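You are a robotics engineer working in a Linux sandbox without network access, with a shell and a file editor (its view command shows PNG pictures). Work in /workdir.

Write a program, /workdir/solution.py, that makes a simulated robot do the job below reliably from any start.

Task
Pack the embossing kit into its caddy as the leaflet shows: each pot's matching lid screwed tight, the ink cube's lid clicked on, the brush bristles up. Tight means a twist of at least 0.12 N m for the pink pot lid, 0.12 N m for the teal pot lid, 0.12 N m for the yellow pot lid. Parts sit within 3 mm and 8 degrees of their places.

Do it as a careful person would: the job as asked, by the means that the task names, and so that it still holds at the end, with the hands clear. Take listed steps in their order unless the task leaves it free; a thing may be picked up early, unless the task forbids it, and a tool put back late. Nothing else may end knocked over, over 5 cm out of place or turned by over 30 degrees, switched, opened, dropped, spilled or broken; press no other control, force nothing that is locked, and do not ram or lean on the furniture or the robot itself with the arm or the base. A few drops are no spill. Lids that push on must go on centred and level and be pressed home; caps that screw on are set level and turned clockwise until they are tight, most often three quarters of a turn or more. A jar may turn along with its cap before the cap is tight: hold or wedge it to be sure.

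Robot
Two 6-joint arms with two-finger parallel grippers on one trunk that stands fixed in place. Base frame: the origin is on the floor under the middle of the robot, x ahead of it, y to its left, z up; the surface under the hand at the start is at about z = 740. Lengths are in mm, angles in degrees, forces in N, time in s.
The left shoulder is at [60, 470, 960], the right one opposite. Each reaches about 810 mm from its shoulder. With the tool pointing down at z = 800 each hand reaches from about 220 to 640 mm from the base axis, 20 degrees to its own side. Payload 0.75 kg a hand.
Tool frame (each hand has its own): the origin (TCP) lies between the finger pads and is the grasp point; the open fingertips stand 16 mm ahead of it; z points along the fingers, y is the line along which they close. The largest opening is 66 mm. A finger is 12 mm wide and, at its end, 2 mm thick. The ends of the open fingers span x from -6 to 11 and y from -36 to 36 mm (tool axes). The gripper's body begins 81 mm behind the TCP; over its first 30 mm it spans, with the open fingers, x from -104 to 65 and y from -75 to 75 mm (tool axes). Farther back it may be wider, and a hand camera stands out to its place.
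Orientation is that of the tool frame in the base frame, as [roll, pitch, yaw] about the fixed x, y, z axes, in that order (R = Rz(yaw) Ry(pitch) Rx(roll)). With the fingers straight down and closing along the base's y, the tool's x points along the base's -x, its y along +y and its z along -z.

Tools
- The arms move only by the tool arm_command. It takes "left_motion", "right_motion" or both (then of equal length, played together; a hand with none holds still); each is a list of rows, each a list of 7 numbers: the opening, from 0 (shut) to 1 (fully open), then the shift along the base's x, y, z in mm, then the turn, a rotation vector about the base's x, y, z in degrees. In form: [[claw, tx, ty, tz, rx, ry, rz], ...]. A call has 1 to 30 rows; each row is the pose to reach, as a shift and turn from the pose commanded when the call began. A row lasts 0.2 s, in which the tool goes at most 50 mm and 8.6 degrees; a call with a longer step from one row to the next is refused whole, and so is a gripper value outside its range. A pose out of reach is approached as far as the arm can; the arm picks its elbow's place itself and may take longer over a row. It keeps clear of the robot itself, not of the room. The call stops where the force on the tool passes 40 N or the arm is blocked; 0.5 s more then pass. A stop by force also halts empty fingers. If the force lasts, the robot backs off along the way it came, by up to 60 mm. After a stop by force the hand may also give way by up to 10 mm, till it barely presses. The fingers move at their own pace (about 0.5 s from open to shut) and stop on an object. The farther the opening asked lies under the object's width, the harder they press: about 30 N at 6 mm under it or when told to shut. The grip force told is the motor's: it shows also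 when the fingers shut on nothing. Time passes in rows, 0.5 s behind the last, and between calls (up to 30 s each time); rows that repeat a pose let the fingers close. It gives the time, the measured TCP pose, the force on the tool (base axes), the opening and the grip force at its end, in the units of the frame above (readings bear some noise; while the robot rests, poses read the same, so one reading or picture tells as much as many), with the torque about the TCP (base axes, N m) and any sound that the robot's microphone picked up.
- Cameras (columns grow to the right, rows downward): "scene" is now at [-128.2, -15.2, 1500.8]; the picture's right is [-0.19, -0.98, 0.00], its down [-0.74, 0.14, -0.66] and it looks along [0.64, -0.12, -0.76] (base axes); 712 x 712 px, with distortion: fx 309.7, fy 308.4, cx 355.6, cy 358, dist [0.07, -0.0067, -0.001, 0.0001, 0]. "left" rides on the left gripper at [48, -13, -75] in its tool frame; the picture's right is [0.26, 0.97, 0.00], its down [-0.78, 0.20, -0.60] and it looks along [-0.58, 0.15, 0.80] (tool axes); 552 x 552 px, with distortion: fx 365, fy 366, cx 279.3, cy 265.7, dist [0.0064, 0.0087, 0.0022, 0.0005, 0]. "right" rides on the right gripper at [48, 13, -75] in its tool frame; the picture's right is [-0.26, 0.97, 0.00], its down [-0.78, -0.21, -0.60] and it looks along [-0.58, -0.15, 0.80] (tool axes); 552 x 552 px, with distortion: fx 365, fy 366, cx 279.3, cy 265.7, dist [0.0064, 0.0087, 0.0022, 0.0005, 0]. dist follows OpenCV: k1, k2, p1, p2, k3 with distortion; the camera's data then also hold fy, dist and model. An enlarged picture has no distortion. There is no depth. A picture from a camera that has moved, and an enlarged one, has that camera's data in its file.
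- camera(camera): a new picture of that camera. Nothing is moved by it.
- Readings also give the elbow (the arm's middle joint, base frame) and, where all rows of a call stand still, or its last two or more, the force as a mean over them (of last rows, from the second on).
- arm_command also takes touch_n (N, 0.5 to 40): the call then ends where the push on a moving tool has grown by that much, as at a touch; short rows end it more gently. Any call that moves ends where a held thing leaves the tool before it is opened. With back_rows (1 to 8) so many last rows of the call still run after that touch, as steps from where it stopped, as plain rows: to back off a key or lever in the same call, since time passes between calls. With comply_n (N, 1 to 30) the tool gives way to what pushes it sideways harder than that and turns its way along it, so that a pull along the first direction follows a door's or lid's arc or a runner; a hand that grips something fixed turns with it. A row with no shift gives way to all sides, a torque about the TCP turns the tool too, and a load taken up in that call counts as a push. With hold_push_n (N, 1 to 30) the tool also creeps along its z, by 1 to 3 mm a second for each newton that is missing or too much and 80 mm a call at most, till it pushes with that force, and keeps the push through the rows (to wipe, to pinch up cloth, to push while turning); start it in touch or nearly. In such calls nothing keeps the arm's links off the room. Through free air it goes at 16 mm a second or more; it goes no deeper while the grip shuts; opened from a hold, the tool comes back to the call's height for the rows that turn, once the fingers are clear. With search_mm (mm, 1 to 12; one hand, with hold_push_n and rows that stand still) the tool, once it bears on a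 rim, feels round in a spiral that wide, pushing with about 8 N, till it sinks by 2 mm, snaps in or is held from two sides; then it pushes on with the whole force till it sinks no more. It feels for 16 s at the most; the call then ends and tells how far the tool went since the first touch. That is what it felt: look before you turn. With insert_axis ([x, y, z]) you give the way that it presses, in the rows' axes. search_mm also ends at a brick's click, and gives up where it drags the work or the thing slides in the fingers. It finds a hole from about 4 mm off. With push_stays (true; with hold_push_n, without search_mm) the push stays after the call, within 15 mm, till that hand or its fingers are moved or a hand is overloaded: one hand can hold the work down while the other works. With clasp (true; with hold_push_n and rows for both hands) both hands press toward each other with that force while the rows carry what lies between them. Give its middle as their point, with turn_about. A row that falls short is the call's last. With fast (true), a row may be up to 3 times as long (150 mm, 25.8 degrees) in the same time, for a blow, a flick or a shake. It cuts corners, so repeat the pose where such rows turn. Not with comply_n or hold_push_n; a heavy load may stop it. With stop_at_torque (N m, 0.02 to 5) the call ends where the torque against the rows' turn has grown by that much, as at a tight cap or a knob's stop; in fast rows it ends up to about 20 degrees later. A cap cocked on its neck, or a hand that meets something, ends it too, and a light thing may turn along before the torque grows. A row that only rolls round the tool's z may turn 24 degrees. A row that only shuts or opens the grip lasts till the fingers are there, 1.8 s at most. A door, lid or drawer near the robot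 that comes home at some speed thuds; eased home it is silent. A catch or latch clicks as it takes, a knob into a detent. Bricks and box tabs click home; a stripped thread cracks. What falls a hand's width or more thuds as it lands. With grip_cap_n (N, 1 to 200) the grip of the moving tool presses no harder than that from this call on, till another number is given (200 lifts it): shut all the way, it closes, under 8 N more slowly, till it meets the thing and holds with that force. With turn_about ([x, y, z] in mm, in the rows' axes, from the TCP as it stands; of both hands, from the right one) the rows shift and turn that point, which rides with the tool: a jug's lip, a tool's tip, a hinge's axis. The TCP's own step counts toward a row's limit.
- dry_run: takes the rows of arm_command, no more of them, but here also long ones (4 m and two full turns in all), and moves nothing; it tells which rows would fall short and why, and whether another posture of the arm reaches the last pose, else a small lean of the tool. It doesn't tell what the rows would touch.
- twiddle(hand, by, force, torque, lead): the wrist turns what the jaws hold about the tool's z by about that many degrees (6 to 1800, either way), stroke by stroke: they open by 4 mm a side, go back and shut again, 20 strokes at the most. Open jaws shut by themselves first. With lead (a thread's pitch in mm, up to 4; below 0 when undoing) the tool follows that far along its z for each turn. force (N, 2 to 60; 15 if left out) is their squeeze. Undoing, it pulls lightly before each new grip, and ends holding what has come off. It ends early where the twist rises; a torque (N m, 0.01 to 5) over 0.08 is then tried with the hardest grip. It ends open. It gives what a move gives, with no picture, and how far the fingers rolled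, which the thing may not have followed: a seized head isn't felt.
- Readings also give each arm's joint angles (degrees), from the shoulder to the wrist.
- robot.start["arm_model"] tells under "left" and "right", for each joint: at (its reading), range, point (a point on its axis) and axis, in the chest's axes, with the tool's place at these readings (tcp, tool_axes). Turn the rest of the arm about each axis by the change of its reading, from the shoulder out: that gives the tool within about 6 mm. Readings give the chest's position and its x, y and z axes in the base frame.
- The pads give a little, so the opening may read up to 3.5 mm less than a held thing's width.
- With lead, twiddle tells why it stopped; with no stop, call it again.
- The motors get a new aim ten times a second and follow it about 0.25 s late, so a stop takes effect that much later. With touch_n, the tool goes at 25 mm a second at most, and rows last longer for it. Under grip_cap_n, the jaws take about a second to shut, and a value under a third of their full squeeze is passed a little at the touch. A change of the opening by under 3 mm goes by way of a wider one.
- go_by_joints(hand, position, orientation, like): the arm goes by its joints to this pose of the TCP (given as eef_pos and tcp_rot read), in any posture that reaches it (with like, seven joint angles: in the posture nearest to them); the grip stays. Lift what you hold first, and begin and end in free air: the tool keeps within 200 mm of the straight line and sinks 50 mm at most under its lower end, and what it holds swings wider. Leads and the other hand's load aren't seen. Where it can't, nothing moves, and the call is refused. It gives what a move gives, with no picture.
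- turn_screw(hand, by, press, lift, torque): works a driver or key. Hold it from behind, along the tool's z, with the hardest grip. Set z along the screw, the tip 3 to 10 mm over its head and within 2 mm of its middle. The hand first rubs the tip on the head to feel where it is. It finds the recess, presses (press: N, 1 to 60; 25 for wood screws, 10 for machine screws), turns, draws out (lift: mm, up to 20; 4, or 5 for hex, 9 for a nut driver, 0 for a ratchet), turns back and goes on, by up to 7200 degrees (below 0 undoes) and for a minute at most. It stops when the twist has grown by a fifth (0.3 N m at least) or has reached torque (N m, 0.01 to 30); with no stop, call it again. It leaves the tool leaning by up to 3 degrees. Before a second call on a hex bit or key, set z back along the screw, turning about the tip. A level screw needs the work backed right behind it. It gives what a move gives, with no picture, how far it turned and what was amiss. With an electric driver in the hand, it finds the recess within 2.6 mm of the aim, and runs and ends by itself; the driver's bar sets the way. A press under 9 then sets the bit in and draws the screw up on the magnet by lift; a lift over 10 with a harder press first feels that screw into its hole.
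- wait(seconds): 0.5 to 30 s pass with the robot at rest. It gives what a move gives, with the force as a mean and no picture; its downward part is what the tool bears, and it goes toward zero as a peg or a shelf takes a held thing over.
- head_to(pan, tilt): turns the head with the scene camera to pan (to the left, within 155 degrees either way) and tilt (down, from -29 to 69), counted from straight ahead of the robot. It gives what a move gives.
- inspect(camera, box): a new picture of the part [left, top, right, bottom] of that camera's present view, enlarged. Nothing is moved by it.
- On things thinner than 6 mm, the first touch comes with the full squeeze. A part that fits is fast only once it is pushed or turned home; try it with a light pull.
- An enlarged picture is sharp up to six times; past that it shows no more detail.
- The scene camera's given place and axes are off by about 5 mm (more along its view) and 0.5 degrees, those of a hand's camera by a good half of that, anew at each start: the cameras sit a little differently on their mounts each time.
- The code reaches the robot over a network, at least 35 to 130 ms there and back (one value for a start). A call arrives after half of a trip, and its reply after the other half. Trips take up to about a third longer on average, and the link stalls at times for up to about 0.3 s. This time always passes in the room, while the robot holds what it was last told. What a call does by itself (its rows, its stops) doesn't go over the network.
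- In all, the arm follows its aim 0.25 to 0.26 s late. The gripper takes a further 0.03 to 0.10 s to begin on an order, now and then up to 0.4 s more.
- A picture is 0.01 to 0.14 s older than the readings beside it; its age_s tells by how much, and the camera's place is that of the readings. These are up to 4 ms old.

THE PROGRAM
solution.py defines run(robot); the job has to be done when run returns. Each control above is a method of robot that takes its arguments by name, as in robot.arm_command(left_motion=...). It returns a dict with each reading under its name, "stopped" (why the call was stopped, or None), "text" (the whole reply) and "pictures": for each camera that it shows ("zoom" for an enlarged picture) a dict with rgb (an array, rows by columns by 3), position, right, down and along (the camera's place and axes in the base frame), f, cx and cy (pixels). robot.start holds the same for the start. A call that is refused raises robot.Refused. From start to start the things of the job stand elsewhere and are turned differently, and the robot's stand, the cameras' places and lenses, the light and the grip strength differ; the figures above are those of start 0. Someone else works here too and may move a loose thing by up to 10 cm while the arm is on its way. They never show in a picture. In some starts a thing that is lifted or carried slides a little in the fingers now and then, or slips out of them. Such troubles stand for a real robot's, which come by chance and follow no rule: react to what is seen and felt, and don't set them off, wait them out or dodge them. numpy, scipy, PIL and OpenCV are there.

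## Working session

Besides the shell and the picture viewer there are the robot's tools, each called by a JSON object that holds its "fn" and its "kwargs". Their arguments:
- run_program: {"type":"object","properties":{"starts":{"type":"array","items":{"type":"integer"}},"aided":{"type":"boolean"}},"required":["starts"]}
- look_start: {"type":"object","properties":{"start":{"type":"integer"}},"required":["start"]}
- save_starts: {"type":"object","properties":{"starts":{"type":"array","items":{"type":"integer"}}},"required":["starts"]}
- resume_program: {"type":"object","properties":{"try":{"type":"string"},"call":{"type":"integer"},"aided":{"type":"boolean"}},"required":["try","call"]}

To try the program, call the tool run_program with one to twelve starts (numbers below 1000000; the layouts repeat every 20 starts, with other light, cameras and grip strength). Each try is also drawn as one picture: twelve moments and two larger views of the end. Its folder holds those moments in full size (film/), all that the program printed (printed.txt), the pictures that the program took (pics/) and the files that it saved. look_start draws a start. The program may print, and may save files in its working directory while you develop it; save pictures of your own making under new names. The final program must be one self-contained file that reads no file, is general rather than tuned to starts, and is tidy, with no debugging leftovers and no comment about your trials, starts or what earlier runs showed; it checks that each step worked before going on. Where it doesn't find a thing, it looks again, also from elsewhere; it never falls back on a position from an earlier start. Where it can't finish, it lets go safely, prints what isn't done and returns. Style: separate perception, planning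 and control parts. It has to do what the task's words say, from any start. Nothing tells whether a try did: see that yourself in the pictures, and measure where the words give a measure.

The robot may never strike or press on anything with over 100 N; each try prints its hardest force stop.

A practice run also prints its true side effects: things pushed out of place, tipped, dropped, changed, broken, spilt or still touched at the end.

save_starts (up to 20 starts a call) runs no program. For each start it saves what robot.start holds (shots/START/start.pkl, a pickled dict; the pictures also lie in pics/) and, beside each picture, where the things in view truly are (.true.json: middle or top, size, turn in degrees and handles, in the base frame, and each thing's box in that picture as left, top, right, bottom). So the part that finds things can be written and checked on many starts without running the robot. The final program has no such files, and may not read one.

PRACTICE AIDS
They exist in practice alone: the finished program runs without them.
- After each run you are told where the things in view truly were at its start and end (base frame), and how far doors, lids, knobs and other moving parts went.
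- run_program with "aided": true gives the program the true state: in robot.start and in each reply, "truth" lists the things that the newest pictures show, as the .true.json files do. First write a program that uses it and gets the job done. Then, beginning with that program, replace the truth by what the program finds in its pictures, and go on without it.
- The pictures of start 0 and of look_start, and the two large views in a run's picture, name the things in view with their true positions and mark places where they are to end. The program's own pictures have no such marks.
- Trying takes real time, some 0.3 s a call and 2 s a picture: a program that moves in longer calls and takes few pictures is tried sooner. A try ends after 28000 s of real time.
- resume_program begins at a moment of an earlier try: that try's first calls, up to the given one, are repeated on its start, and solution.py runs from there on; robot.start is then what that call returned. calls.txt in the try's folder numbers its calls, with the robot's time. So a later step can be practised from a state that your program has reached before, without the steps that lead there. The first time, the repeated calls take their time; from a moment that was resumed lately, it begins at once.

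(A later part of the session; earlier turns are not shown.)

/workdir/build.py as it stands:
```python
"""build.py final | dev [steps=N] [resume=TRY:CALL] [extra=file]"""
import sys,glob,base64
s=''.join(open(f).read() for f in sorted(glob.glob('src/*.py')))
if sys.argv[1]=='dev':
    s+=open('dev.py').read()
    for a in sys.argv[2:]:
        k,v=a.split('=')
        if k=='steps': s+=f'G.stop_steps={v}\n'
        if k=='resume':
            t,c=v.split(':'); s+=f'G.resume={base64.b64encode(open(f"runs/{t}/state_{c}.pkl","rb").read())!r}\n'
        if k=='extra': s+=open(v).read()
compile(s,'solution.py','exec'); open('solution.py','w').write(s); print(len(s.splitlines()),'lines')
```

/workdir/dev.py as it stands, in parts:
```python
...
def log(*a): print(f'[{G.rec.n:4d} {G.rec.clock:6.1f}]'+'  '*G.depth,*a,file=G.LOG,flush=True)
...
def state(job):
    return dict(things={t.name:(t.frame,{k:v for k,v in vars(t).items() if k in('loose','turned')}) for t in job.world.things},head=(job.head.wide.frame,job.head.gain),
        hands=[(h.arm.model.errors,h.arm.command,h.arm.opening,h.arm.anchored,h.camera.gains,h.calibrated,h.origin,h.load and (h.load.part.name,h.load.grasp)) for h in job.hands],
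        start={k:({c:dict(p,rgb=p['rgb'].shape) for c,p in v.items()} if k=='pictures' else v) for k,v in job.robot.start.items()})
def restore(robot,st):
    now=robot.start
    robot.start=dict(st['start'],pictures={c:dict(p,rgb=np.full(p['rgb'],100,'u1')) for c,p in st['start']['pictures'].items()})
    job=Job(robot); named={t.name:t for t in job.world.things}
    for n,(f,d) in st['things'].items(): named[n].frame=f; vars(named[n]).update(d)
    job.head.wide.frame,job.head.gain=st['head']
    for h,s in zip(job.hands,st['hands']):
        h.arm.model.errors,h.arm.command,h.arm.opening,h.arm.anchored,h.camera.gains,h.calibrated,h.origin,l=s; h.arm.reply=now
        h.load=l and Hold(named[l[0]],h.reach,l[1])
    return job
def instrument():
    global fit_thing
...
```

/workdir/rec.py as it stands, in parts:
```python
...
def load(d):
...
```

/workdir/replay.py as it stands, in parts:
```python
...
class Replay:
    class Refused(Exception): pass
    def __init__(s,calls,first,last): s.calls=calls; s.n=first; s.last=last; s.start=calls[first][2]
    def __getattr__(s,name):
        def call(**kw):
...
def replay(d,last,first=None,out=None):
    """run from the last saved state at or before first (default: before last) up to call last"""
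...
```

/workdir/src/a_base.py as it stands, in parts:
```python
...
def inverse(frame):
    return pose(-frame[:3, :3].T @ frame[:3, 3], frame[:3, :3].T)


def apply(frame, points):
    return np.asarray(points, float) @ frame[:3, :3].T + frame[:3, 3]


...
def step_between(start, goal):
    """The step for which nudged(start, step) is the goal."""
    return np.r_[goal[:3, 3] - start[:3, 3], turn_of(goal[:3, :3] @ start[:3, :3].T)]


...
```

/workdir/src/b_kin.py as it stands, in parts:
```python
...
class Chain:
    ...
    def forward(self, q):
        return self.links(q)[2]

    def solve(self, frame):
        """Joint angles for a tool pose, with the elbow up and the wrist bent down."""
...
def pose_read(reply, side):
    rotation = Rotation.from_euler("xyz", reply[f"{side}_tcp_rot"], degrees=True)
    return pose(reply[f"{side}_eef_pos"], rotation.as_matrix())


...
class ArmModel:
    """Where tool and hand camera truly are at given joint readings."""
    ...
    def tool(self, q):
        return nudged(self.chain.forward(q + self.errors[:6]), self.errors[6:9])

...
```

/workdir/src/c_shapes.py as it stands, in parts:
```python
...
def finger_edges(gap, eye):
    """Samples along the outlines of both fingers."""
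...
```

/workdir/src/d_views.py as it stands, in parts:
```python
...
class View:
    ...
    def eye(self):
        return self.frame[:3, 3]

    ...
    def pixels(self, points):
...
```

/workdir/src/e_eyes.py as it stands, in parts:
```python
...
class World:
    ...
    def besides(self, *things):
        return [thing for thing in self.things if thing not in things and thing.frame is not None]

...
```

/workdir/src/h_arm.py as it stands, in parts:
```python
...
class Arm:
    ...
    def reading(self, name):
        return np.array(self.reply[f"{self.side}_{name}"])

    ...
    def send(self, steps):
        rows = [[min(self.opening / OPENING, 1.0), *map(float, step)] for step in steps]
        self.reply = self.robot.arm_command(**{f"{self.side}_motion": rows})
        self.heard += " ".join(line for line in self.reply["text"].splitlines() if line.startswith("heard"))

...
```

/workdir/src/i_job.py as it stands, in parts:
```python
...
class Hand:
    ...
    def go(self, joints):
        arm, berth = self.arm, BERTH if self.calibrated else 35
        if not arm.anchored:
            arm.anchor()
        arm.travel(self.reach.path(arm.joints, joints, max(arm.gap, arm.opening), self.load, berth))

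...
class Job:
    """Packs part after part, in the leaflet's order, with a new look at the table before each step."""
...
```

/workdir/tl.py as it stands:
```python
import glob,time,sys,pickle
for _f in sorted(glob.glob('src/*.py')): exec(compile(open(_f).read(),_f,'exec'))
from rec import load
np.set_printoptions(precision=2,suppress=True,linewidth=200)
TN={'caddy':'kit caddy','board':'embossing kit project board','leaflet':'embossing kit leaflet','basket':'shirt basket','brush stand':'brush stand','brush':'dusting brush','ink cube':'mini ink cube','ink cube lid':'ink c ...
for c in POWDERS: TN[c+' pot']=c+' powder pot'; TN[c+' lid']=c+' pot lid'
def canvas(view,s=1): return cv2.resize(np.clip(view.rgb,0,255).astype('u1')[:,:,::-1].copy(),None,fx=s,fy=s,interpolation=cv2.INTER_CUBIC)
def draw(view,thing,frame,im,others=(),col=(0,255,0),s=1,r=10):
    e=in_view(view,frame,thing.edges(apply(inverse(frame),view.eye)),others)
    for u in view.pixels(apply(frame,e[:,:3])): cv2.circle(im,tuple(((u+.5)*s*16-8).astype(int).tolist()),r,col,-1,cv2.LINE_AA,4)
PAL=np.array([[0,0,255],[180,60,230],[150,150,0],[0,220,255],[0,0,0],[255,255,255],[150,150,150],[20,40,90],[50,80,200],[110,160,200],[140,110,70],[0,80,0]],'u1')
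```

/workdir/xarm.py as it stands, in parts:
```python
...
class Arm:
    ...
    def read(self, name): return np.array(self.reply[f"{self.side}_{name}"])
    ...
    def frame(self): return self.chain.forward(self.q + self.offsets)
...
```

```bash
cd /workdir && cut -c14-150 runs/017_start13/log.txt | sed 's/cmd \[[^]]*\]//' | head -42
```

```text
   = go left q [-57.  41.  53.  -1.  80.  -3.] miss [ 0.12  0.68 -0.24 -0.15  0.3   0.33] (0.0s)
   = go left q [-57.  45.  55.  -1.  80.  -3.] miss [-0.04 -0.36  0.3   0.02 -0.5  -0.26] (0.0s)
 zero2  q [-0.01  0.06 -0.04 -0.01  0.09 -0.01] tcp [-0.2  0.1 -0.3] e [-0.65  0.44  0.31 -0.1  
 zero2  q [-0.02  0.08 -0.02 -0.01  0.03 -0.02] tcp [-0.3 -0.  -0.7] e [-0.14  0.33  0.23 -0.01 
 zero2  q [-0.02  0.15 -0.09 -0.01  0.14 -0.03] tcp [-0.4  0.1 -1. ] e [-0.1   0.38  0.2  -0.01 
 zero2  q [-0.01  0.12  0.03 -0.01  0.05 -0.01] tcp [-0.4  0.3 -1.3] e [ 0.4   0.21  0.08  0.08 
 zero2  q [-0.02  0.12  0.09 -0.01 -0.01 -0.02] tcp [-0.5  0.3 -1.6] e [-0.4   0.34  0.12 -0.07 
 zero7  q [-0.04  0.22  0.04 -0.02  0.04  0.06] tcp [-0.7  0.3 -2.3] e [-0.2   0.31  0.05 -0.04 
 zero7  q [-0.05  0.28  0.01 -0.02  0.1   0.06] tcp [-0.9  0.4 -2.8] e [ 0.    0.34  0.02  0.01 
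 zero7  q [-0.06  0.28  0.07 -0.02  0.04  0.05] tcp [-1.   0.4 -3.1] e [-0.1   0.27 -0.04 -0.02 
 j5 0.1  q [-0.05  0.27  0.13 -0.02 -0.01  0.05] tcp [-1.   0.5 -3.3] e [-0.61  0.11 -0.11 -0.09
 j5 0.1  q [-0.06  0.36  0.01 -0.03  0.13  0.05] tcp [-1.1  0.5 -3.6] e [-0.29  0.22 -0.04 -0.04
 j5 0.1  q [-0.06  0.26  0.23  0.07  0.02  0.02] tcp [-1.1  1.  -3.8] e [0.09 0.34 0.28 0.06 0.3
 j5 0.1  q [-0.07  0.24  0.32  0.07 -0.05  0.02] tcp [-1.2  1.1 -4. ] e [0.17 0.31 0.24 0.07 0.1
 j5 0.1  q [-0.06  0.4   0.06 -0.05  0.45  0.05] tcp [-1.9  1.6 -4.2] e [-0.53 -0.14 -0.76 -0.06
 j5 0.1  q [-0.08  0.39  0.06  0.05  0.45  0.01] tcp [-1.8  1.7 -4.2] e [-0.48 -0.08 -0.52 -0.05
 j5 0.1  q [-0.08  0.37  0.15  0.05  0.39  0.  ] tcp [-1.9  1.8 -4.4] e [ 0.13  0.42  0.5   0.08
 j5 0.1  q [-0.06  0.35  0.24  0.05  0.32  0.03] tcp [-1.8  2.  -4.7] e [ 0.27  0.15  0.01  0.13
 j5 -0.1  q [-0.08  0.4   0.16  0.04  0.54  0.  ] tcp [-2.3  2.3 -4.8] e [ 0.24 -0.26 -0.85  0.1
 j5 -0.1  q [-0.08  0.41  0.17  0.04  0.52  0.  ] tcp [-2.3  2.3 -4.9] e [-0.33 -0.19 -0.55 -0.0
 j5 -0.1  q [-0.12  0.47  0.06  0.13  0.68 -0.05] tcp [-2.4  2.4 -4.9] e [-0.15 -0.42 -1.13 -0.0
 j5 -0.1  q [-0.13  0.5   0.03  0.13  0.69 -0.06] tcp [-2.4  2.3 -5. ] e [ 0.07 -0.52 -1.32  0.0
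 j5 -0.1  q [-0.14  0.54 -0.06  0.13  0.72 -0.07] tcp [-2.4  2.1 -5. ] e [-0.8  -0.29 -1.13 -0.1
 j5 -0.1  q [-0.14  0.48  0.05  0.14  0.58 -0.07] tcp [-2.3  2.  -5. ] e [-0.4  -0.27 -0.81 -0.1
 j5 -0.1  q [-0.11  0.59 -0.05  0.14  0.57 -0.04] tcp [-1.9  1.9 -5.5] e [-0.23 -0.61 -1.49 -0.1
 j5 -0.1  q [-0.08  0.71 -0.34  0.04  0.63 -0.  ] tcp [-1.5  1.1 -5.2] e [ 0.41 -0.52 -1.44  0.0
 j4 0.1  q [-0.08  0.75 -0.4   0.04  0.65  0.  ] tcp [-1.4  1.  -5.3] e [ 0.01 -0.4  -1.18 -0.04
 j4 0.1  q [-0.1   0.71 -0.07  0.26  0.07  0.05] tcp [-0.6  0.8 -6.6] e [-0.35  0.48  0.74 -0.02
 j4 0.1  q [-0.1   0.78 -0.15  0.26  0.19  0.05] tcp [-0.7  0.9 -6.8] e [-0.12  0.41  0.63  0.06
 j4 0.1  q [-0.1   0.78 -0.14  0.26  0.18  0.05] tcp [-0.7  0.9 -6.9] e [-0.69  0.09 -0.05 -0.06
 j4 0.1  q [-0.1   0.79 -0.13  0.26  0.16  0.05] tcp [-0.7  0.9 -7. ] e [ 0.    0.06 -0.05  0.07
 j4 0.1  q [-0.1   0.79 -0.12  0.26  0.15  0.05] tcp [-0.7  0.9 -7.1] e [ 0.08 -0.14 -0.57  0.07
 j6 0.3  q [-0.09  0.84 -0.45  0.75  0.65  0.17] tcp [ 0.6  2.2 -5.9] e [-0.64 -0.37 -1.06 -0.07
 j6 0.3  q [-0.09  0.88 -0.52  0.76  0.69  0.27] tcp [ 0.7  2.1 -5.9] e [-0.29 -0.19 -0.67  0.03
 j6 0.3  q [-0.11  0.89 -0.54  0.76  0.7   0.65] tcp [ 0.6  2.  -5.9] e [-0.35 -0.34 -0.99 -0.12
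 j6 0.3  q [-0.08  0.91 -0.57  0.66  0.71  1.1 ] tcp [ 0.6  1.9 -5.9] e [ 0.73  0.09 -0.09  0.1 
 j6 0.3  q [-0.09  0.9  -0.54  0.67  0.69  1.59] tcp [ 0.5  1.9 -6. ] e [-0.12 -0.34 -1.06 -0.07
 j6 0.3  q [-0.08  0.92 -0.57  0.67  0.7   1.6 ] tcp [ 0.6  1.9 -6. ] e [-0.01 -0.01 -0.18 -0.02
 j5 0.5  q [-0.11  0.93 -0.21  0.66  0.54  1.57] tcp [-0.2  2.6 -7.9] e [ 0.15  0.43  0.79 -0.  
 j5 0.5  q [-0.1   0.87 -0.05  0.65  0.73  1.58] tcp [-0.9  3.7 -8.2] e [-0.13  0.3   0.6   0.05
 j5 0.5  q [-0.1   0.87 -0.1   0.53  1.47  1.6 ] tcp [-2.5  5.5 -8. ] e [ 0.55  0.01 -0.11  0.05
 j5 0.5  q [-0.08  0.91  0.08  0.51  1.86  1.71] tcp [-3.6  7.4 -9.3] e [0.43 0.42 0.85 0.16 3.3
```

```bash
cd /workdir && OMP_NUM_THREADS=1 python - <<'EOF'
exec(open('replay.py').read())
st=load('015_start13')[0][2]; m=ArmModel(st,'left')
calls=load('017_start13')
q0=None
for i,(n,k,r) in enumerate(calls):
    if n!='arm_command' or i<44: continue
    q=m.chain.solve(pose_read(r,'left'))
    if q0 is None: q0=q; p0=pose_read(r,'left')
    print(i,np.array(k['left_motion'][-1][1:]),'q',(q-q0),step_between(p0,pose_read(r,'left')).round(1),r['left_ft_force'])
EOF
```

```text
44 [-11.28   7.63 -49.45   3.66   5.84   0.16] q [0. 0. 0. 0. 0. 0.] [0. 0. 0. 0. 0. 0.] [-3.3, 1.7, 2.4]
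45 [0. 0. 0. 0. 0. 0.] q [-0.04  0.06 -0.04  0.13  0.06 -0.1 ] [-0.1  0.1 -0.4  0.1  0.  -0. ] [-3.8, 2.3, 1.6]
46 [0. 0. 0. 0. 0. 0.] q [ 0.    0.06  0.01 -0.01  0.03  0.02] [-0.2  0.1 -0.5  0.   0.1 -0. ] [-3.1, 1.7, 2.5]
47 [0. 0. 0. 0. 0. 0.] q [-0.01  0.07  0.04 -0.01 -0.01  0.03] [-0.3  0.1 -0.7  0.   0.1 -0. ] [-4.3, 3.0, 1.8]
48 [0. 0. 0. 0. 0. 0.] q [-0.01  0.12 -0.02  0.    0.08 -0.08] [-0.3  0.1 -0.8  0.1  0.2  0.1] [-2.8, 1.5, 3.3]
49 [0. 0. 0. 0. 0. 0.] q [-0.01  0.11  0.01  0.    0.05 -0.08] [-0.4  0.1 -0.9  0.1  0.2  0.1] [-2.7, 1.5, 2.8]
50 [0. 0. 0. 0. 0. 0.] q [-0.    0.12  0.04 -0.01  0.02 -0.06] [-0.4  0.2 -1.1  0.1  0.2  0.1] [-2.6, 2.2, 1.7]
51 [0. 0. 0. 0. 0. 0.] q [ 0.02  0.21 -0.03 -0.01  0.11 -0.03] [-0.3  0.3 -1.4  0.1  0.3  0. ] [-3.3, 2.9, 2.0]
52 [0. 0. 0. 0. 0. 0.] q [ 0.02  0.23 -0.02 -0.01  0.08 -0.02] [-0.3  0.3 -1.6  0.1  0.3  0. ] [-3.1, 0.9, 1.3]
53 [-0.32  0.14 -0.03  0.04  0.09 -0.02] q [ 0.02  0.22  0.   -0.01  0.07 -0.02] [-0.4  0.3 -1.6  0.1  0.3  0. ] [-2.3, 2.0, 1.6]
54 [-0.32  0.14 -0.03  0.04  0.09 -0.02] q [ 0.03  0.23  0.03 -0.02  0.03  0.  ] [-0.4  0.4 -1.8  0.1  0.3  0. ] [-0.5, -0.7, 2.7]
55 [-0.32  0.14 -0.03  0.04  0.09 -0.02] q [ 0.03  0.23  0.08 -0.03  0.08  0.01] [-0.8  0.6 -2.1  0.2  0.3  0. ] [4.1, -3.4, 3.0]
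56 [-0.32  0.14 -0.03  0.04  0.09 -0.02] q [ 0.02  0.22  0.15 -0.04  0.03  0.03] [-1.   0.7 -2.3  0.2  0.3  0. ] [3.3, -1.5, 2.3]
57 [-0.32  0.14 -0.03  0.04  0.09 -0.02] q [-0.05  0.26  0.09 -0.1   0.48 -0.21] [-2.6  0.6 -2.4  0.3  0.8  0.1] [-3.9, 1.7, 1.1]
58 [-0.32  0.14 -0.03  0.04  0.09 -0.02] q [-0.02  0.26  0.11 -0.22  0.47 -0.11] [-2.7  0.5 -2.4  0.2  0.9  0.1] [0.2, 0.6, 2.4]
59 [-0.32  0.14 -0.03  0.04  0.09 -0.02] q [-0.02  0.27  0.12 -0.23  0.46 -0.11] [-2.7  0.5 -2.5  0.2  0.9  0.1] [-0.3, 1.7, 3.0]
60 [-0.32  0.14 -0.02  0.04  0.09 -0.02] q [-0.04  0.28  0.11  0.15  0.51 -0.42] [-2.5  1.4 -2.8  0.5  0.8  0.2] [-3.0, 2.7, 1.0]
61 [ 0.32 -0.14  0.02 -0.04 -0.09  0.02] q [-0.05  0.27  0.14  0.15  0.49 -0.42] [-2.6  1.4 -2.9  0.5  0.8  0.2] [-2.4, 1.2, 0.3]
62 [ 0.32 -0.14  0.03 -0.04 -0.09  0.02] q [-0.06  0.27  0.17  0.14  0.46 -0.42] [-2.7  1.4 -3.   0.5  0.8  0.2] [-1.3, 0.7, 1.2]
63 [ 0.32 -0.14  0.03 -0.04 -0.09  0.02] q [-0.07  0.28  0.16  0.15  0.46 -0.43] [-2.7  1.3 -3.   0.5  0.8  0.2] [-4.4, 1.7, 0.4]
64 [ 0.32 -0.14  0.03 -0.04 -0.09  0.02] q [-0.07  0.28  0.16  0.15  0.46 -0.43] [-2.7  1.3 -3.   0.5  0.8  0.2] [-4.1, 2.1, 0.6]
65 [ 0.32 -0.14  0.03 -0.04 -0.09  0.02] q [-0.07  0.29  0.17  0.14  0.45 -0.43] [-2.7  1.3 -3.1  0.5  0.8  0.2] [-3.8, 2.3, 0.5]
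66 [ 0.32 -0.14  0.03 -0.04 -0.09  0.02] q [-0.06  0.29  0.14  0.15  0.47 -0.43] [-2.6  1.3 -3.   0.5  0.8  0.2] [-7.1, 4.2, -0.4]
67 [ 0.32 -0.14  0.03 -0.04 -0.09  0.02] q [-0.07  0.33  0.09  0.26  0.39 -0.4 ] [-2.1  1.3 -3.1  0.6  0.7  0.1] [-0.6, 0.9, 2.3]
68 [ 0.32 -0.14  0.03 -0.04 -0.09  0.02] q [-0.07  0.33  0.1   0.25  0.38 -0.39] [-2.1  1.3 -3.2  0.6  0.7  0.1] [-1.9, 1.2, 2.9]
69 [ 0.12  0.25 -0.07  0.07 -0.05 -0.05] q [-0.06  0.35  0.08  0.25  0.39 -0.38] [-2.   1.3 -3.2  0.6  0.7  0.1] [-2.2, 1.8, 1.7]
70 [ 0.12  0.25 -0.07  0.07 -0.05 -0.05] q [-0.06  0.35  0.08  0.25  0.39 -0.38] [-2.   1.3 -3.2  0.6  0.7  0.1] [-2.0, 1.9, 1.7]
71 [ 0.12  0.25 -0.07  0.07 -0.05 -0.05] q [-0.02  0.39  0.06  0.25  0.38 -0.33] [-1.7  1.5 -3.4  0.6  0.7  0.1] [-4.5, 1.7, 1.3]
72 [ 0.12  0.25 -0.07  0.07 -0.05 -0.05] q [-0.02  0.37  0.16  0.34  0.1  -0.37] [-1.2  1.6 -3.7  0.6  0.5  0.1] [1.1, -0.4, 3.4]
73 [ 0.12  0.25 -0.07  0.07 -0.05 -0.05] q [-0.01  0.37  0.18  0.34  0.08 -0.35] [-1.2  1.7 -3.8  0.6  0.5  0.1] [0.9, -1.3, 2.3]
74 [ 0.12  0.25 -0.07  0.07 -0.05 -0.05] q [-0.01  0.38  0.18  0.33  0.07 -0.34] [-1.2  1.7 -3.9  0.6  0.5  0.1] [-0.9, -0.2, 2.4]
75 [ 0.    0.    0.   -0.01 -0.07 -0.29] q [-0.02  0.41  0.14  0.4   0.11  0.21] [-1.1  1.8 -4.   0.6  0.3 -0.4] [-0.4, 0.4, 2.1]
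76 [ 0.    0.    0.   -0.01 -0.07 -0.29] q [-0.    0.41  0.17  0.39  0.09  0.23] [-1.1  1.9 -4.1  0.6  0.3 -0.4] [0.4, 0.6, 1.8]
77 [ 0.    0.    0.   -0.01 -0.07 -0.29] q [-0.01  0.42  0.18  0.46 -0.02  0.68] [-0.8  1.9 -4.2  0.6  0.1 -0.9] [2.6, -1.5, 2.8]
78 [ 0.    0.    0.   -0.01 -0.07 -0.29] q [-0.    0.4   0.21  0.53 -0.04  1.05] [-0.7  2.2 -4.3  0.7 -0.  -1.3] [1.9, -0.7, 1.6]
79 [ 0.    0.    0.   -0.01 -0.07 -0.29] q [ 0.01  0.42  0.21  0.51 -0.14  1.17] [-0.4  2.1 -4.4  0.6 -0.1 -1.3] [3.5, -1.8, 2.1]
80 [ 0.    0.    0.   -0.01 -0.07 -0.29] q [ 0.    0.42  0.25  0.58 -0.19  1.53] [-0.4  2.3 -4.6  0.7 -0.3 -1.7] [2.1, -0.8, 2.5]
81 [-1.59  0.7  -0.14  0.21  0.44 -0.12] q [ 0.01  0.47  0.21  0.59 -0.1   1.54] [-0.5  2.4 -4.8  0.7 -0.2 -1.7] [4.2, -2.6, 1.0]
82 [-1.59  0.71 -0.13  0.21  0.44 -0.12] q [0.03 0.41 0.34 0.34 0.36 2.08] [-2.7  2.9 -4.9  0.7  0.3 -2.2] [3.8, -2.3, 1.7]
83 [-1.59  0.71 -0.11  0.21  0.44 -0.12] q [0.03 0.45 0.26 0.56 1.17 1.96] [-4.7  4.4 -5.2  1.2  0.9 -2.4] [-1.2, 1.2, -0.4]
84 [-1.59  0.71 -0.1   0.21  0.44 -0.12] q [0.06 0.48 0.29 0.37 1.62 1.99] [-6.4  4.8 -5.4  1.2  1.4 -2.4] [-2.3, 0.3, -1.1]
```

```bash
cd /workdir && cat > x/e1.py <<'EOF'
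def xrun(self):
    hand=self.hands[0]; arm=hand.arm
    def note(tag):
        q=arm.joints
        log(tag,'q',(q-q0).round(2),'tcp',step_between(p0,arm.tool).round(1),arm.reading('ft_force'))
    def gbj(c):
        arm.command=c; goal=arm.model.chain.forward(c)
        arm.reply=arm.robot.go_by_joints(hand='left',position=goal[:3,3].tolist(),like=arm.reading('joint angles').tolist(),orientation=Rotation.from_matrix(goal[:3,:3]).as_euler('xyz',degrees=True).tolist())
    for Q in ([-57,45,55,-1,80,-3],):
        Q=np.array(Q,float)
        hand.go(Q-[0,4,2,0,0,0]); hand.go(Q); q0=arm.joints; p0=arm.tool
        gbj(q0+[0,-1.4,-0.35,0,0,0]); note('centre')
        for i in range(4): gbj(arm.command); note('same')
        for j,d,n in ((4,.1,8),(4,-.1,8),(3,.1,5)):
            for i in range(n): gbj(arm.command+np.eye(6)[j]*d); note(f'G j{j+1} {d}')
        for row in ([0,0,.001,0,0,0],[0,0,.05,0,0,0],[0,0,.5,0,0,0],[0,0,2,0,0,0],[0,0,0,0,0,.02],[0,0,0,0,0,.5]):
            for i in range(6): arm.send([np.array(row)*(-1)**i]*2); note(row)
Job.run=xrun
EOF
python build.py dev resume=015_start13:74 extra=x/e1.py
```

```text
1808 lines
```

{"fn": "resume_program", "kwargs": {"try": "015_start13", "call": 74, "aided": true}}

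```text
start 13: the program ran to its end; ended at 260 s after 64 calls; force stops 0; side effects: none; picture: runs/018_start13/film.png
truly, at the start (base frame, mm): kit caddy middle [392.0, -27.0, 760.0], turned 63.0 degrees; pink powder pot middle [340.0, 238.0, 773.0], turned 127.0 degrees; teal powder pot middle [540.0, 236.0, 773.0], turned -179.0 degrees; yellow powder pot middle [556.0, 323.0, 773.0], turned 79.0 degrees; mini ink cube middle [329.0, 176.0, 763.0], turned 87.0 degrees; dusting brush middle [455.0, -347.0, 803.0], turned 90.0 degrees; pink pot lid middle [540.0, -58.0, 755.0], turned 98.0 degrees; teal pot lid middle [599.0, -298.0, 753.0], turned 22.0 degrees; yellow pot lid middle [322.0, -259.0, 755.0], turned 35.0 degrees; ink cube lid middle [450.0, -261.0, 755.0], turned -169.0 degrees; embossing kit project board middle [438.0, -32.0, 744.0], turned -90.0 degrees; brush stand middle [455.0, -347.0, 760.0], turned -90.0 degrees
truly, at the end (base frame, mm): kit caddy middle [392.0, -28.0, 760.0], turned 63.0 degrees; pink powder pot middle [333.0, -77.0, 780.0], turned -172.0 degrees; teal powder pot middle [540.0, 236.0, 773.0], turned -179.0 degrees; mini ink cube middle [329.0, 176.0, 763.0], turned 87.0 degrees; dusting brush middle [455.0, -347.0, 803.0], turned 90.0 degrees; pink pot lid middle [540.0, -58.0, 755.0], turned 98.0 degrees; teal pot lid middle [599.0, -298.0, 753.0], turned 22.0 degrees; yellow pot lid middle [322.0, -259.0, 755.0], turned 35.0 degrees; ink cube lid middle [450.0, -261.0, 755.0], turned -169.0 degrees; embossing kit project board middle [439.0, -32.0, 744.0], turned -90.0 degrees; brush stand middle [455.0, -347.0, 760.0], turned -90.0 degrees; embossing kit leaflet middle [757.0,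 59.0, 873.0], turned -80.0 degrees
calls 64 clock 260.3 cpu 1
```

```bash
cd /workdir && cut -c7-150 runs/018_start13/log.txt
```

```text
 203.5]   = go left q [-57.  41.  53.  -1.  80.  -3.] miss [ 0.04  0.47 -0.14 -0.01 -0.2   0.23] (0.0s)
 205.7]   = go left q [-57.  45.  55.  -1.  80.  -3.] miss [ 0.05 -0.44  0.38 -0.01  0.   -0.17] (0.0s)
 206.5] centre q [-0.01  0.06 -0.06  0.01 -0.11 -0.01] tcp [ 0.2 -0.5 -0.3 -0.1 -0.1 -0. ] [ 3.6 -4.3  0.4]
 207.3] same q [-0.01  0.06 -0.06  0.01 -0.11 -0.01] tcp [ 0.2 -0.5 -0.3 -0.1 -0.1 -0. ] [ 4.  -5.3  0.1]
 208.0] same q [-0.01  0.04 -0.    0.01 -0.14 -0.01] tcp [ 0.2 -0.4 -0.4 -0.1 -0.1 -0. ] [ 3.1 -3.5  0.1]
 208.8] same q [-0.02  0.03  0.02  0.01 -0.15 -0.01] tcp [ 0.1 -0.4 -0.4 -0.1 -0.1 -0. ] [ 2.8 -3.7 -0.2]
 209.6] same q [-0.02  0.03  0.02  0.01 -0.15 -0.01] tcp [ 0.1 -0.4 -0.4 -0.1 -0.1 -0. ] [ 2.2 -3.6  0.4]
 210.3] G j5 0.1 q [-0.01  0.01  0.06  0.01 -0.17 -0.01] tcp [ 0.1 -0.3 -0.4 -0.1 -0.1 -0. ] [ 4.  -8.   0.2]
 211.1] G j5 0.1 q [-0.01  0.01  0.06  0.01 -0.17 -0.01] tcp [ 0.1 -0.3 -0.4 -0.1 -0.1 -0. ] [ 3.8 -6.3  0.1]
 211.8] G j5 0.1 q [-0.03  0.    0.19 -0.   -0.19 -0.02] tcp [-0.3 -0.  -1.  -0.   0.  -0. ] [  7.6 -12.    0.6]
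 212.6] G j5 0.1 q [-0.03  0.06  0.1  -0.01 -0.06 -0.03] tcp [-0.4  0.1 -1.1  0.1  0.1 -0. ] [  8.5 -12.3   1.2]
 213.4] G j5 0.1 q [-0.03  0.07  0.05  0.06  0.69  0.04] tcp [-1.6  2.2 -1.   0.7  0.4 -0.1] [-0.3  0.5 -0.8]
 214.1] G j5 0.1 q [-0.03  0.01  0.14  0.06  0.55  0.05] tcp [-1.5  2.1 -0.9  0.6  0.3 -0.1] [ 2.4 -3.5  0.4]
 214.9] G j5 0.1 q [-0.03  0.01  0.14  0.06  0.55  0.05] tcp [-1.5  2.1 -0.9  0.6  0.3 -0.1] [ 1.8 -2.3 -0.4]
 215.7] G j5 0.1 q [-0.04 -0.01  0.17  0.06  0.54  0.04] tcp [-1.6  2.1 -0.9  0.6  0.3 -0.1] [ 1.5 -1.9  0. ]
 216.4] G j5 -0.1 q [-0.04 -0.01  0.16  0.06  0.56  0.04] tcp [-1.6  2.1 -0.8  0.6  0.3 -0.1] [ 1.6 -2.2 -0.7]
 217.2] G j5 -0.1 q [-0.04 -0.01  0.16  0.06  0.56  0.04] tcp [-1.6  2.1 -0.8  0.6  0.3 -0.1] [ 1.9 -2.9  0.6]
 217.9] G j5 -0.1 q [-0.04 -0.    0.03  0.06  0.68  0.04] tcp [-1.5  2.  -0.2  0.6  0.3 -0.1] [-8.5 12.3 -3.9]
 218.7] G j5 -0.1 q [-0.04  0.02 -0.06  0.06  0.74  0.04] tcp [-1.4  1.9  0.   0.6  0.3 -0.1] [-8.6 12.1 -3.3]
 219.5] G j5 -0.1 q [-0.03  0.07 -0.1  -0.12  0.33  0.09] tcp [-1.   0.3 -0.1  0.2  0.3 -0.1] [ 5.1 -7.3  1.7]
 220.2] G j5 -0.1 q [-0.02  0.08 -0.13 -0.12  0.34  0.09] tcp [-0.9  0.3 -0.1  0.2  0.3 -0.1] [-3.4  3.8 -0.9]
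 221.0] G j5 -0.1 q [-0.02  0.1  -0.18 -0.12  0.38  0.09] tcp [-0.9  0.2 -0.   0.2  0.3 -0.1] [-2.   3.2 -0.6]
 221.8] G j5 -0.1 q [-0.02  0.11 -0.22 -0.12  0.41  0.1 ] tcp [-0.8  0.2  0.1  0.2  0.3 -0.1] [-2.6  3.5 -1.7]
 222.5] G j4 0.1 q [-0.02  0.1  -0.23 -0.12  0.42  0.1 ] tcp [-0.8  0.2  0.2  0.2  0.3 -0.1] [-1.5  2.7 -1.2]
 223.3] G j4 0.1 q [-0.01 -0.   -0.09  0.21  0.01  0.05] tcp [ 0.7 -0.   0.5  0.  -0.2 -0.1] [  8.  -10.8   2. ]
 224.0] G j4 0.1 q [-0.05  0.04 -0.16  0.31  0.04 -0.  ] tcp [ 0.8 -0.1  0.4  0.1 -0.3 -0.1] [ 3.4 -4.7  0.2]
 224.8] G j4 0.1 q [-0.06  0.03 -0.13  0.31  0.02 -0.01] tcp [ 0.7 -0.1  0.4  0.1 -0.3 -0.1] [ 3.5 -3.8  0.3]
 225.6] G j4 0.1 q [-0.05  0.01 -0.09  0.31  0.   -0.  ] tcp [ 0.7 -0.   0.4  0.1 -0.3 -0.1] [ 5.3 -7.4  1. ]
 226.5] [0, 0, 0.001, 0, 0, 0] q [-0.04 -0.01 -0.04  0.31 -0.03  0.  ] tcp [ 0.7  0.1  0.3  0.1 -0.3 -0.1] [ 3.8 -7.4  1.1]
 227.5] [0, 0, 0.001, 0, 0, 0] q [-0.04  0.   -0.07  0.31 -0.02  0.01] tcp [ 0.8  0.1  0.3  0.1 -0.3 -0.1] [ 4.5 -6.1  0.4]
 228.4] [0, 0, 0.001, 0, 0, 0] q [-0.03  0.08 -0.19  0.3   0.13  0.02] tcp [ 0.8  0.2  0.2  0.2 -0.2 -0.1] [ 3.5 -6.4  0.3]
 229.4] [0, 0, 0.001, 0, 0, 0] q [-0.02  0.06 -0.15  0.3   0.11  0.02] tcp [ 0.8  0.3  0.2  0.2 -0.2 -0.1] [ 3.1 -5.5  0.4]
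 230.4] [0, 0, 0.001, 0, 0, 0] q [-0.02  0.06 -0.15  0.3   0.11  0.02] tcp [ 0.8  0.3  0.2  0.2 -0.2 -0.1] [ 4.  -4.2  1.3]
 231.3] [0, 0, 0.001, 0, 0, 0] q [-0.01  0.05 -0.12  0.3   0.09  0.04] tcp [ 0.9  0.4  0.1  0.2 -0.2 -0.1] [ 3.4 -4.6  0.1]
 232.3] [0, 0, 0.05, 0, 0, 0] q [-0.01  0.05 -0.12  0.3   0.09  0.04] tcp [ 0.9  0.4  0.1  0.2 -0.2 -0.1] [ 3.5 -3.9  0.7]
 233.3] [0, 0, 0.05, 0, 0, 0] q [-0.03 -0.01  0.07  0.32 -0.25  0.02] tcp [ 1.  -0.  -0.3  0.  -0.4 -0.1] [  7.8 -11.    2.7]
 234.2] [0, 0, 0.05, 0, 0, 0] q [-0.02 -0.03  0.12  0.32 -0.28  0.03] tcp [ 1.   0.1 -0.4  0.  -0.4 -0.1] [ 4.9 -8.6  0.7]
 235.2] [0, 0, 0.05, 0, 0, 0] q [-0.02 -0.06  0.2   0.31 -0.33  0.03] tcp [ 0.9  0.2 -0.5  0.  -0.4 -0.1] [ 4.4 -8.1  0.7]
 236.2] [0, 0, 0.05, 0, 0, 0] q [-0.02  0.02  0.08  0.31 -0.18  0.03] tcp [ 0.9  0.3 -0.6  0.1 -0.3 -0.1] [ 4.4 -6.6  0.2]
 237.1] [0, 0, 0.05, 0, 0, 0] q [-0.01 -0.07  0.22  0.31 -0.33  0.04] tcp [ 1.   0.3 -0.5  0.  -0.4 -0.1] [-4.3  6.2 -2.6]
 238.1] [0, 0, 0.5, 0, 0, 0] q [-0.01 -0.05  0.17  0.31 -0.3   0.03] tcp [ 1.   0.2 -0.4  0.  -0.4 -0.1] [-0.3  1.5 -0.1]
 239.0] [0, 0, 0.5, 0, 0, 0] q [-0.01 -0.05  0.15  0.31 -0.28  0.03] tcp [ 1.   0.2 -0.3  0.  -0.4 -0.1] [-1.5  0.  -0.4]
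 240.0] [0, 0, 0.5, 0, 0, 0] q [-0.01 -0.05  0.15  0.31 -0.28  0.03] tcp [ 1.   0.2 -0.3  0.  -0.4 -0.1] [ 3.  -5.6  0.2]
 240.9] [0, 0, 0.5, 0, 0, 0] q [-0.01 -0.08  0.2   0.31 -0.3   0.04] tcp [ 1.   0.3 -0.3  0.  -0.4 -0.1] [ 3.4 -5.6 -0.7]
 241.9] [0, 0, 0.5, 0, 0, 0] q [-0.01 -0.08  0.2   0.31 -0.3   0.04] tcp [ 1.   0.3 -0.3  0.  -0.4 -0.1] [-1.6  3.5 -1.6]
 242.9] [0, 0, 0.5, 0, 0, 0] q [-0.01 -0.08  0.19  0.31 -0.29  0.04] tcp [ 1.   0.3 -0.2  0.  -0.4 -0.1] [-0.2  1.4 -1.5]
 243.8] [0, 0, 2, 0, 0, 0] q [ 0.01 -0.07  0.11  0.3  -0.02  0.06] tcp [ 0.8  0.9  0.1  0.2 -0.2 -0.1] [-4.4  8.1 -3.1]
 244.8] [0, 0, 2, 0, 0, 0] q [ 0.01 -0.05  0.06  0.3   0.01  0.05] tcp [ 0.8  0.8  0.2  0.2 -0.2 -0.1] [-2.1  4.  -1.1]
 245.8] [0, 0, 2, 0, 0, 0] q [ 0.01 -0.06  0.05  0.3   0.03  0.05] tcp [ 0.8  0.8  0.3  0.2 -0.2 -0.1] [ 2.6 -3.1 -0.4]
 246.7] [0, 0, 2, 0, 0, 0] q [ 0.02 -0.05  0.01  0.3   0.06  0.06] tcp [ 0.9  0.8  0.4  0.2 -0.2 -0.1] [-1.6  1.3 -1.3]
 247.7] [0, 0, 2, 0, 0, 0] q [ 0.02 -0.11  0.1   0.31 -0.08  0.06] tcp [ 1.   0.7  0.5  0.1 -0.3 -0.1] [-3.5  4.9 -2.3]
 248.6] [0, 0, 2, 0, 0, 0] q [ 0.02 -0.11  0.09  0.31 -0.06  0.06] tcp [ 1.   0.7  0.6  0.1 -0.3 -0.1] [-0.9  0.2  0.3]
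 249.6] [0, 0, 0, 0, 0, 0.02] q [ 0.02 -0.08  0.02  0.31 -0.03  0.07] tcp [ 1.1  0.6  0.6  0.1 -0.3 -0.1] [ 4.1 -5.7  1.5]
 250.6] [0, 0, 0, 0, 0, 0.02] q [ 0.02 -0.07  0.04  0.31 -0.04  0.07] tcp [ 1.1  0.6  0.5  0.1 -0.3 -0.1] [ 3.  -4.8  1.1]
 251.5] [0, 0, 0, 0, 0, 0.02] q [ 0.01 -0.09  0.06  0.31 -0.06  0.06] tcp [ 1.   0.6  0.5  0.1 -0.3 -0.1] [ 1.3 -1.5 -0.3]
 252.5] [0, 0, 0, 0, 0, 0.02] q [ 0.01 -0.09  0.06  0.31 -0.06  0.06] tcp [ 1.   0.6  0.5  0.1 -0.3 -0.1] [-0.3  0.2 -0.6]
 253.5] [0, 0, 0, 0, 0, 0.02] q [ 0.01 -0.09  0.05  0.31 -0.04  0.06] tcp [ 1.   0.6  0.6  0.1 -0.3 -0.1] [ 0.7  0.2 -0.3]
 254.4] [0, 0, 0, 0, 0, 0.02] q [ 0.01 -0.09  0.05  0.31 -0.04  0.06] tcp [ 1.   0.6  0.6  0.1 -0.3 -0.1] [ 0.9 -1.5 -1.2]
 255.4] [0, 0, 0, 0, 0, 0.5] q [ 0.01 -0.1   0.06  0.31 -0.05 -0.24] tcp [ 1.   0.6  0.6  0.1 -0.3  0.2] [ 3.9 -5.   0.6]
 256.4] [0, 0, 0, 0, 0, 0.5] q [ 0.01 -0.09  0.05  0.31 -0.04  0.16] tcp [ 1.   0.6  0.6  0.1 -0.3 -0.2] [ 2.9 -5.4  0.4]
 257.4] [0, 0, 0, 0, 0, 0.5] q [ 0.01 -0.09  0.06  0.31 -0.05 -0.14] tcp [ 1.   0.6  0.6  0.1 -0.3  0.1] [-2.1  1.5 -0.5]
 258.3] [0, 0, 0, 0, 0, 0.5] q [-0.   -0.11  0.07  0.32 -0.14 -0.15] tcp [ 1.1  0.3  0.7  0.  -0.4  0.1] [-1.6  1.6 -0.1]
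 259.3] [0, 0, 0, 0, 0, 0.5] q [ 0.01 -0.1   0.03  0.32 -0.11 -0.14] tcp [ 1.2  0.3  0.8  0.  -0.4  0.1] [-1.9  1.  -0.7]
 260.3] [0, 0, 0, 0, 0, 0.5] q [ 0.01 -0.1   0.03  0.32 -0.11 -0.14] tcp [ 1.2  0.3  0.8  0.  -0.4  0.1] [-0.9  2.3 -1.4]
```

```bash
cd /workdir && cat > ov.py <<'EOF'
"""ov.py try call... : hand pictures with the program's beliefs drawn in -> v/o.png"""
exec(open('replay.py').read())
d=sys.argv[1]; calls=load(d); ims=[]
for c in map(int,sys.argv[2:]):
    job=replay(d,c); side=calls[c][1]['camera']; h=job.hands[side=='right']; cam=h.camera; v=cam.view; s=1.4
    im=canvas(v,s)
    for t in job.world.besides(job.world.board,job.world.platform,job.world.leaflet,job.world.basket):
        if apply(inverse(v.frame),t.frame[:3,3])[2]>20: draw(v,t,t.frame,im,job.world.besides(t,job.world.board),s=s)
    if h.load: draw(v,h.load.part,cam.tool@inverse(h.load.grasp),im,col=(0,0,255),s=s,r=20)
    for u in v.pixels(apply(cam.tool,finger_edges(cam.gap,apply(inverse(cam.tool),v.eye))[:,:3])): cv2.circle(im,tuple((u*s).astype(int).tolist()),1,(255,255,0),-1)
    cv2.putText(im,str(c),(5,25),0,.8,(255,255,255),2); ims.append(im)
n=min(len(ims),2 if len(ims)<5 else 3)
while len(ims)%n: ims.append(ims[0]*0)
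cv2.imwrite('v/o.png',np.vstack([np.hstack(ims[i:i+n]) for i in range(0,len(ims),n)]))
EOF
OMP_NUM_THREADS=1 python ov.py 015_start13 65 82 88 92 && echo ok
```

```text
Traceback (most recent call last):
  File "/workdir/ov.py", line 5, in <module>
    job=replay(d,c); side=calls[c][1]['camera']; h=job.hands[side=='right']; cam=h.camera; v=cam.view; s=1.4
  File "<string>", line 32, in replay
  File "src/i_job.py", line 287, in run
    if not self.step():
           ~~~~~~~~~^^
  File "dev.py", line 106, in step2
    log('STEP'); return step(self)
                        ~~~~^^^^^^
  File "src/i_job.py", line 263, in step
    hand.recover()
    ~~~~~~~~~~~~^^
  File "src/i_job.py", line 182, in recover
    if self.reach.room([arm.tool], self.reach.balls(arm.gap, self.load)).min() < BERTH:
                        ^^^^^^^^
  File "src/h_arm.py", line 28, in tool
    return self.model.tool(self.joints)
                           ^^^^^^^^^^^
  File "src/h_arm.py", line 24, in joints
    return self.model.chain.solve(pose_read(self.reply, self.side))
                                  ~~~~~~~~~^^^^^^^^^^^^^^^^^^^^^^^
  File "src/b_kin.py", line 56, in pose_read
    rotation = Rotation.from_euler("xyz", reply[f"{side}_tcp_rot"], degrees=True)
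                                          ~~~~~^^^^^^^^^^^^^^^^^^^
KeyError: 'left_tcp_rot'
```

```bash
cd /workdir && python - <<'EOF'
s=open('dev.py').read()
s=s.replace("        start={k:({c:","        replies=[dict(h.arm.reply,pictures={}) for h in job.hands],\n        start={k:({c:")
s=s.replace("    return job\ndef instrument","    for h,r in zip(job.hands,st.get('replies',[])): h.arm.reply=r\n    return job\ndef instrument")
open('dev.py','w').write(s)
s=open('replay.py').read()
s=s.replace("s.start=calls[first][2]","s.start=next(c[2] for c in calls[first::-1] if 'left_tcp_rot' in c[2])")
open('replay.py','w').write(s)
EOF
OMP_NUM_THREADS=1 python ov.py 015_start13 65 82 88 92 && echo ok
```

```text
ok
```

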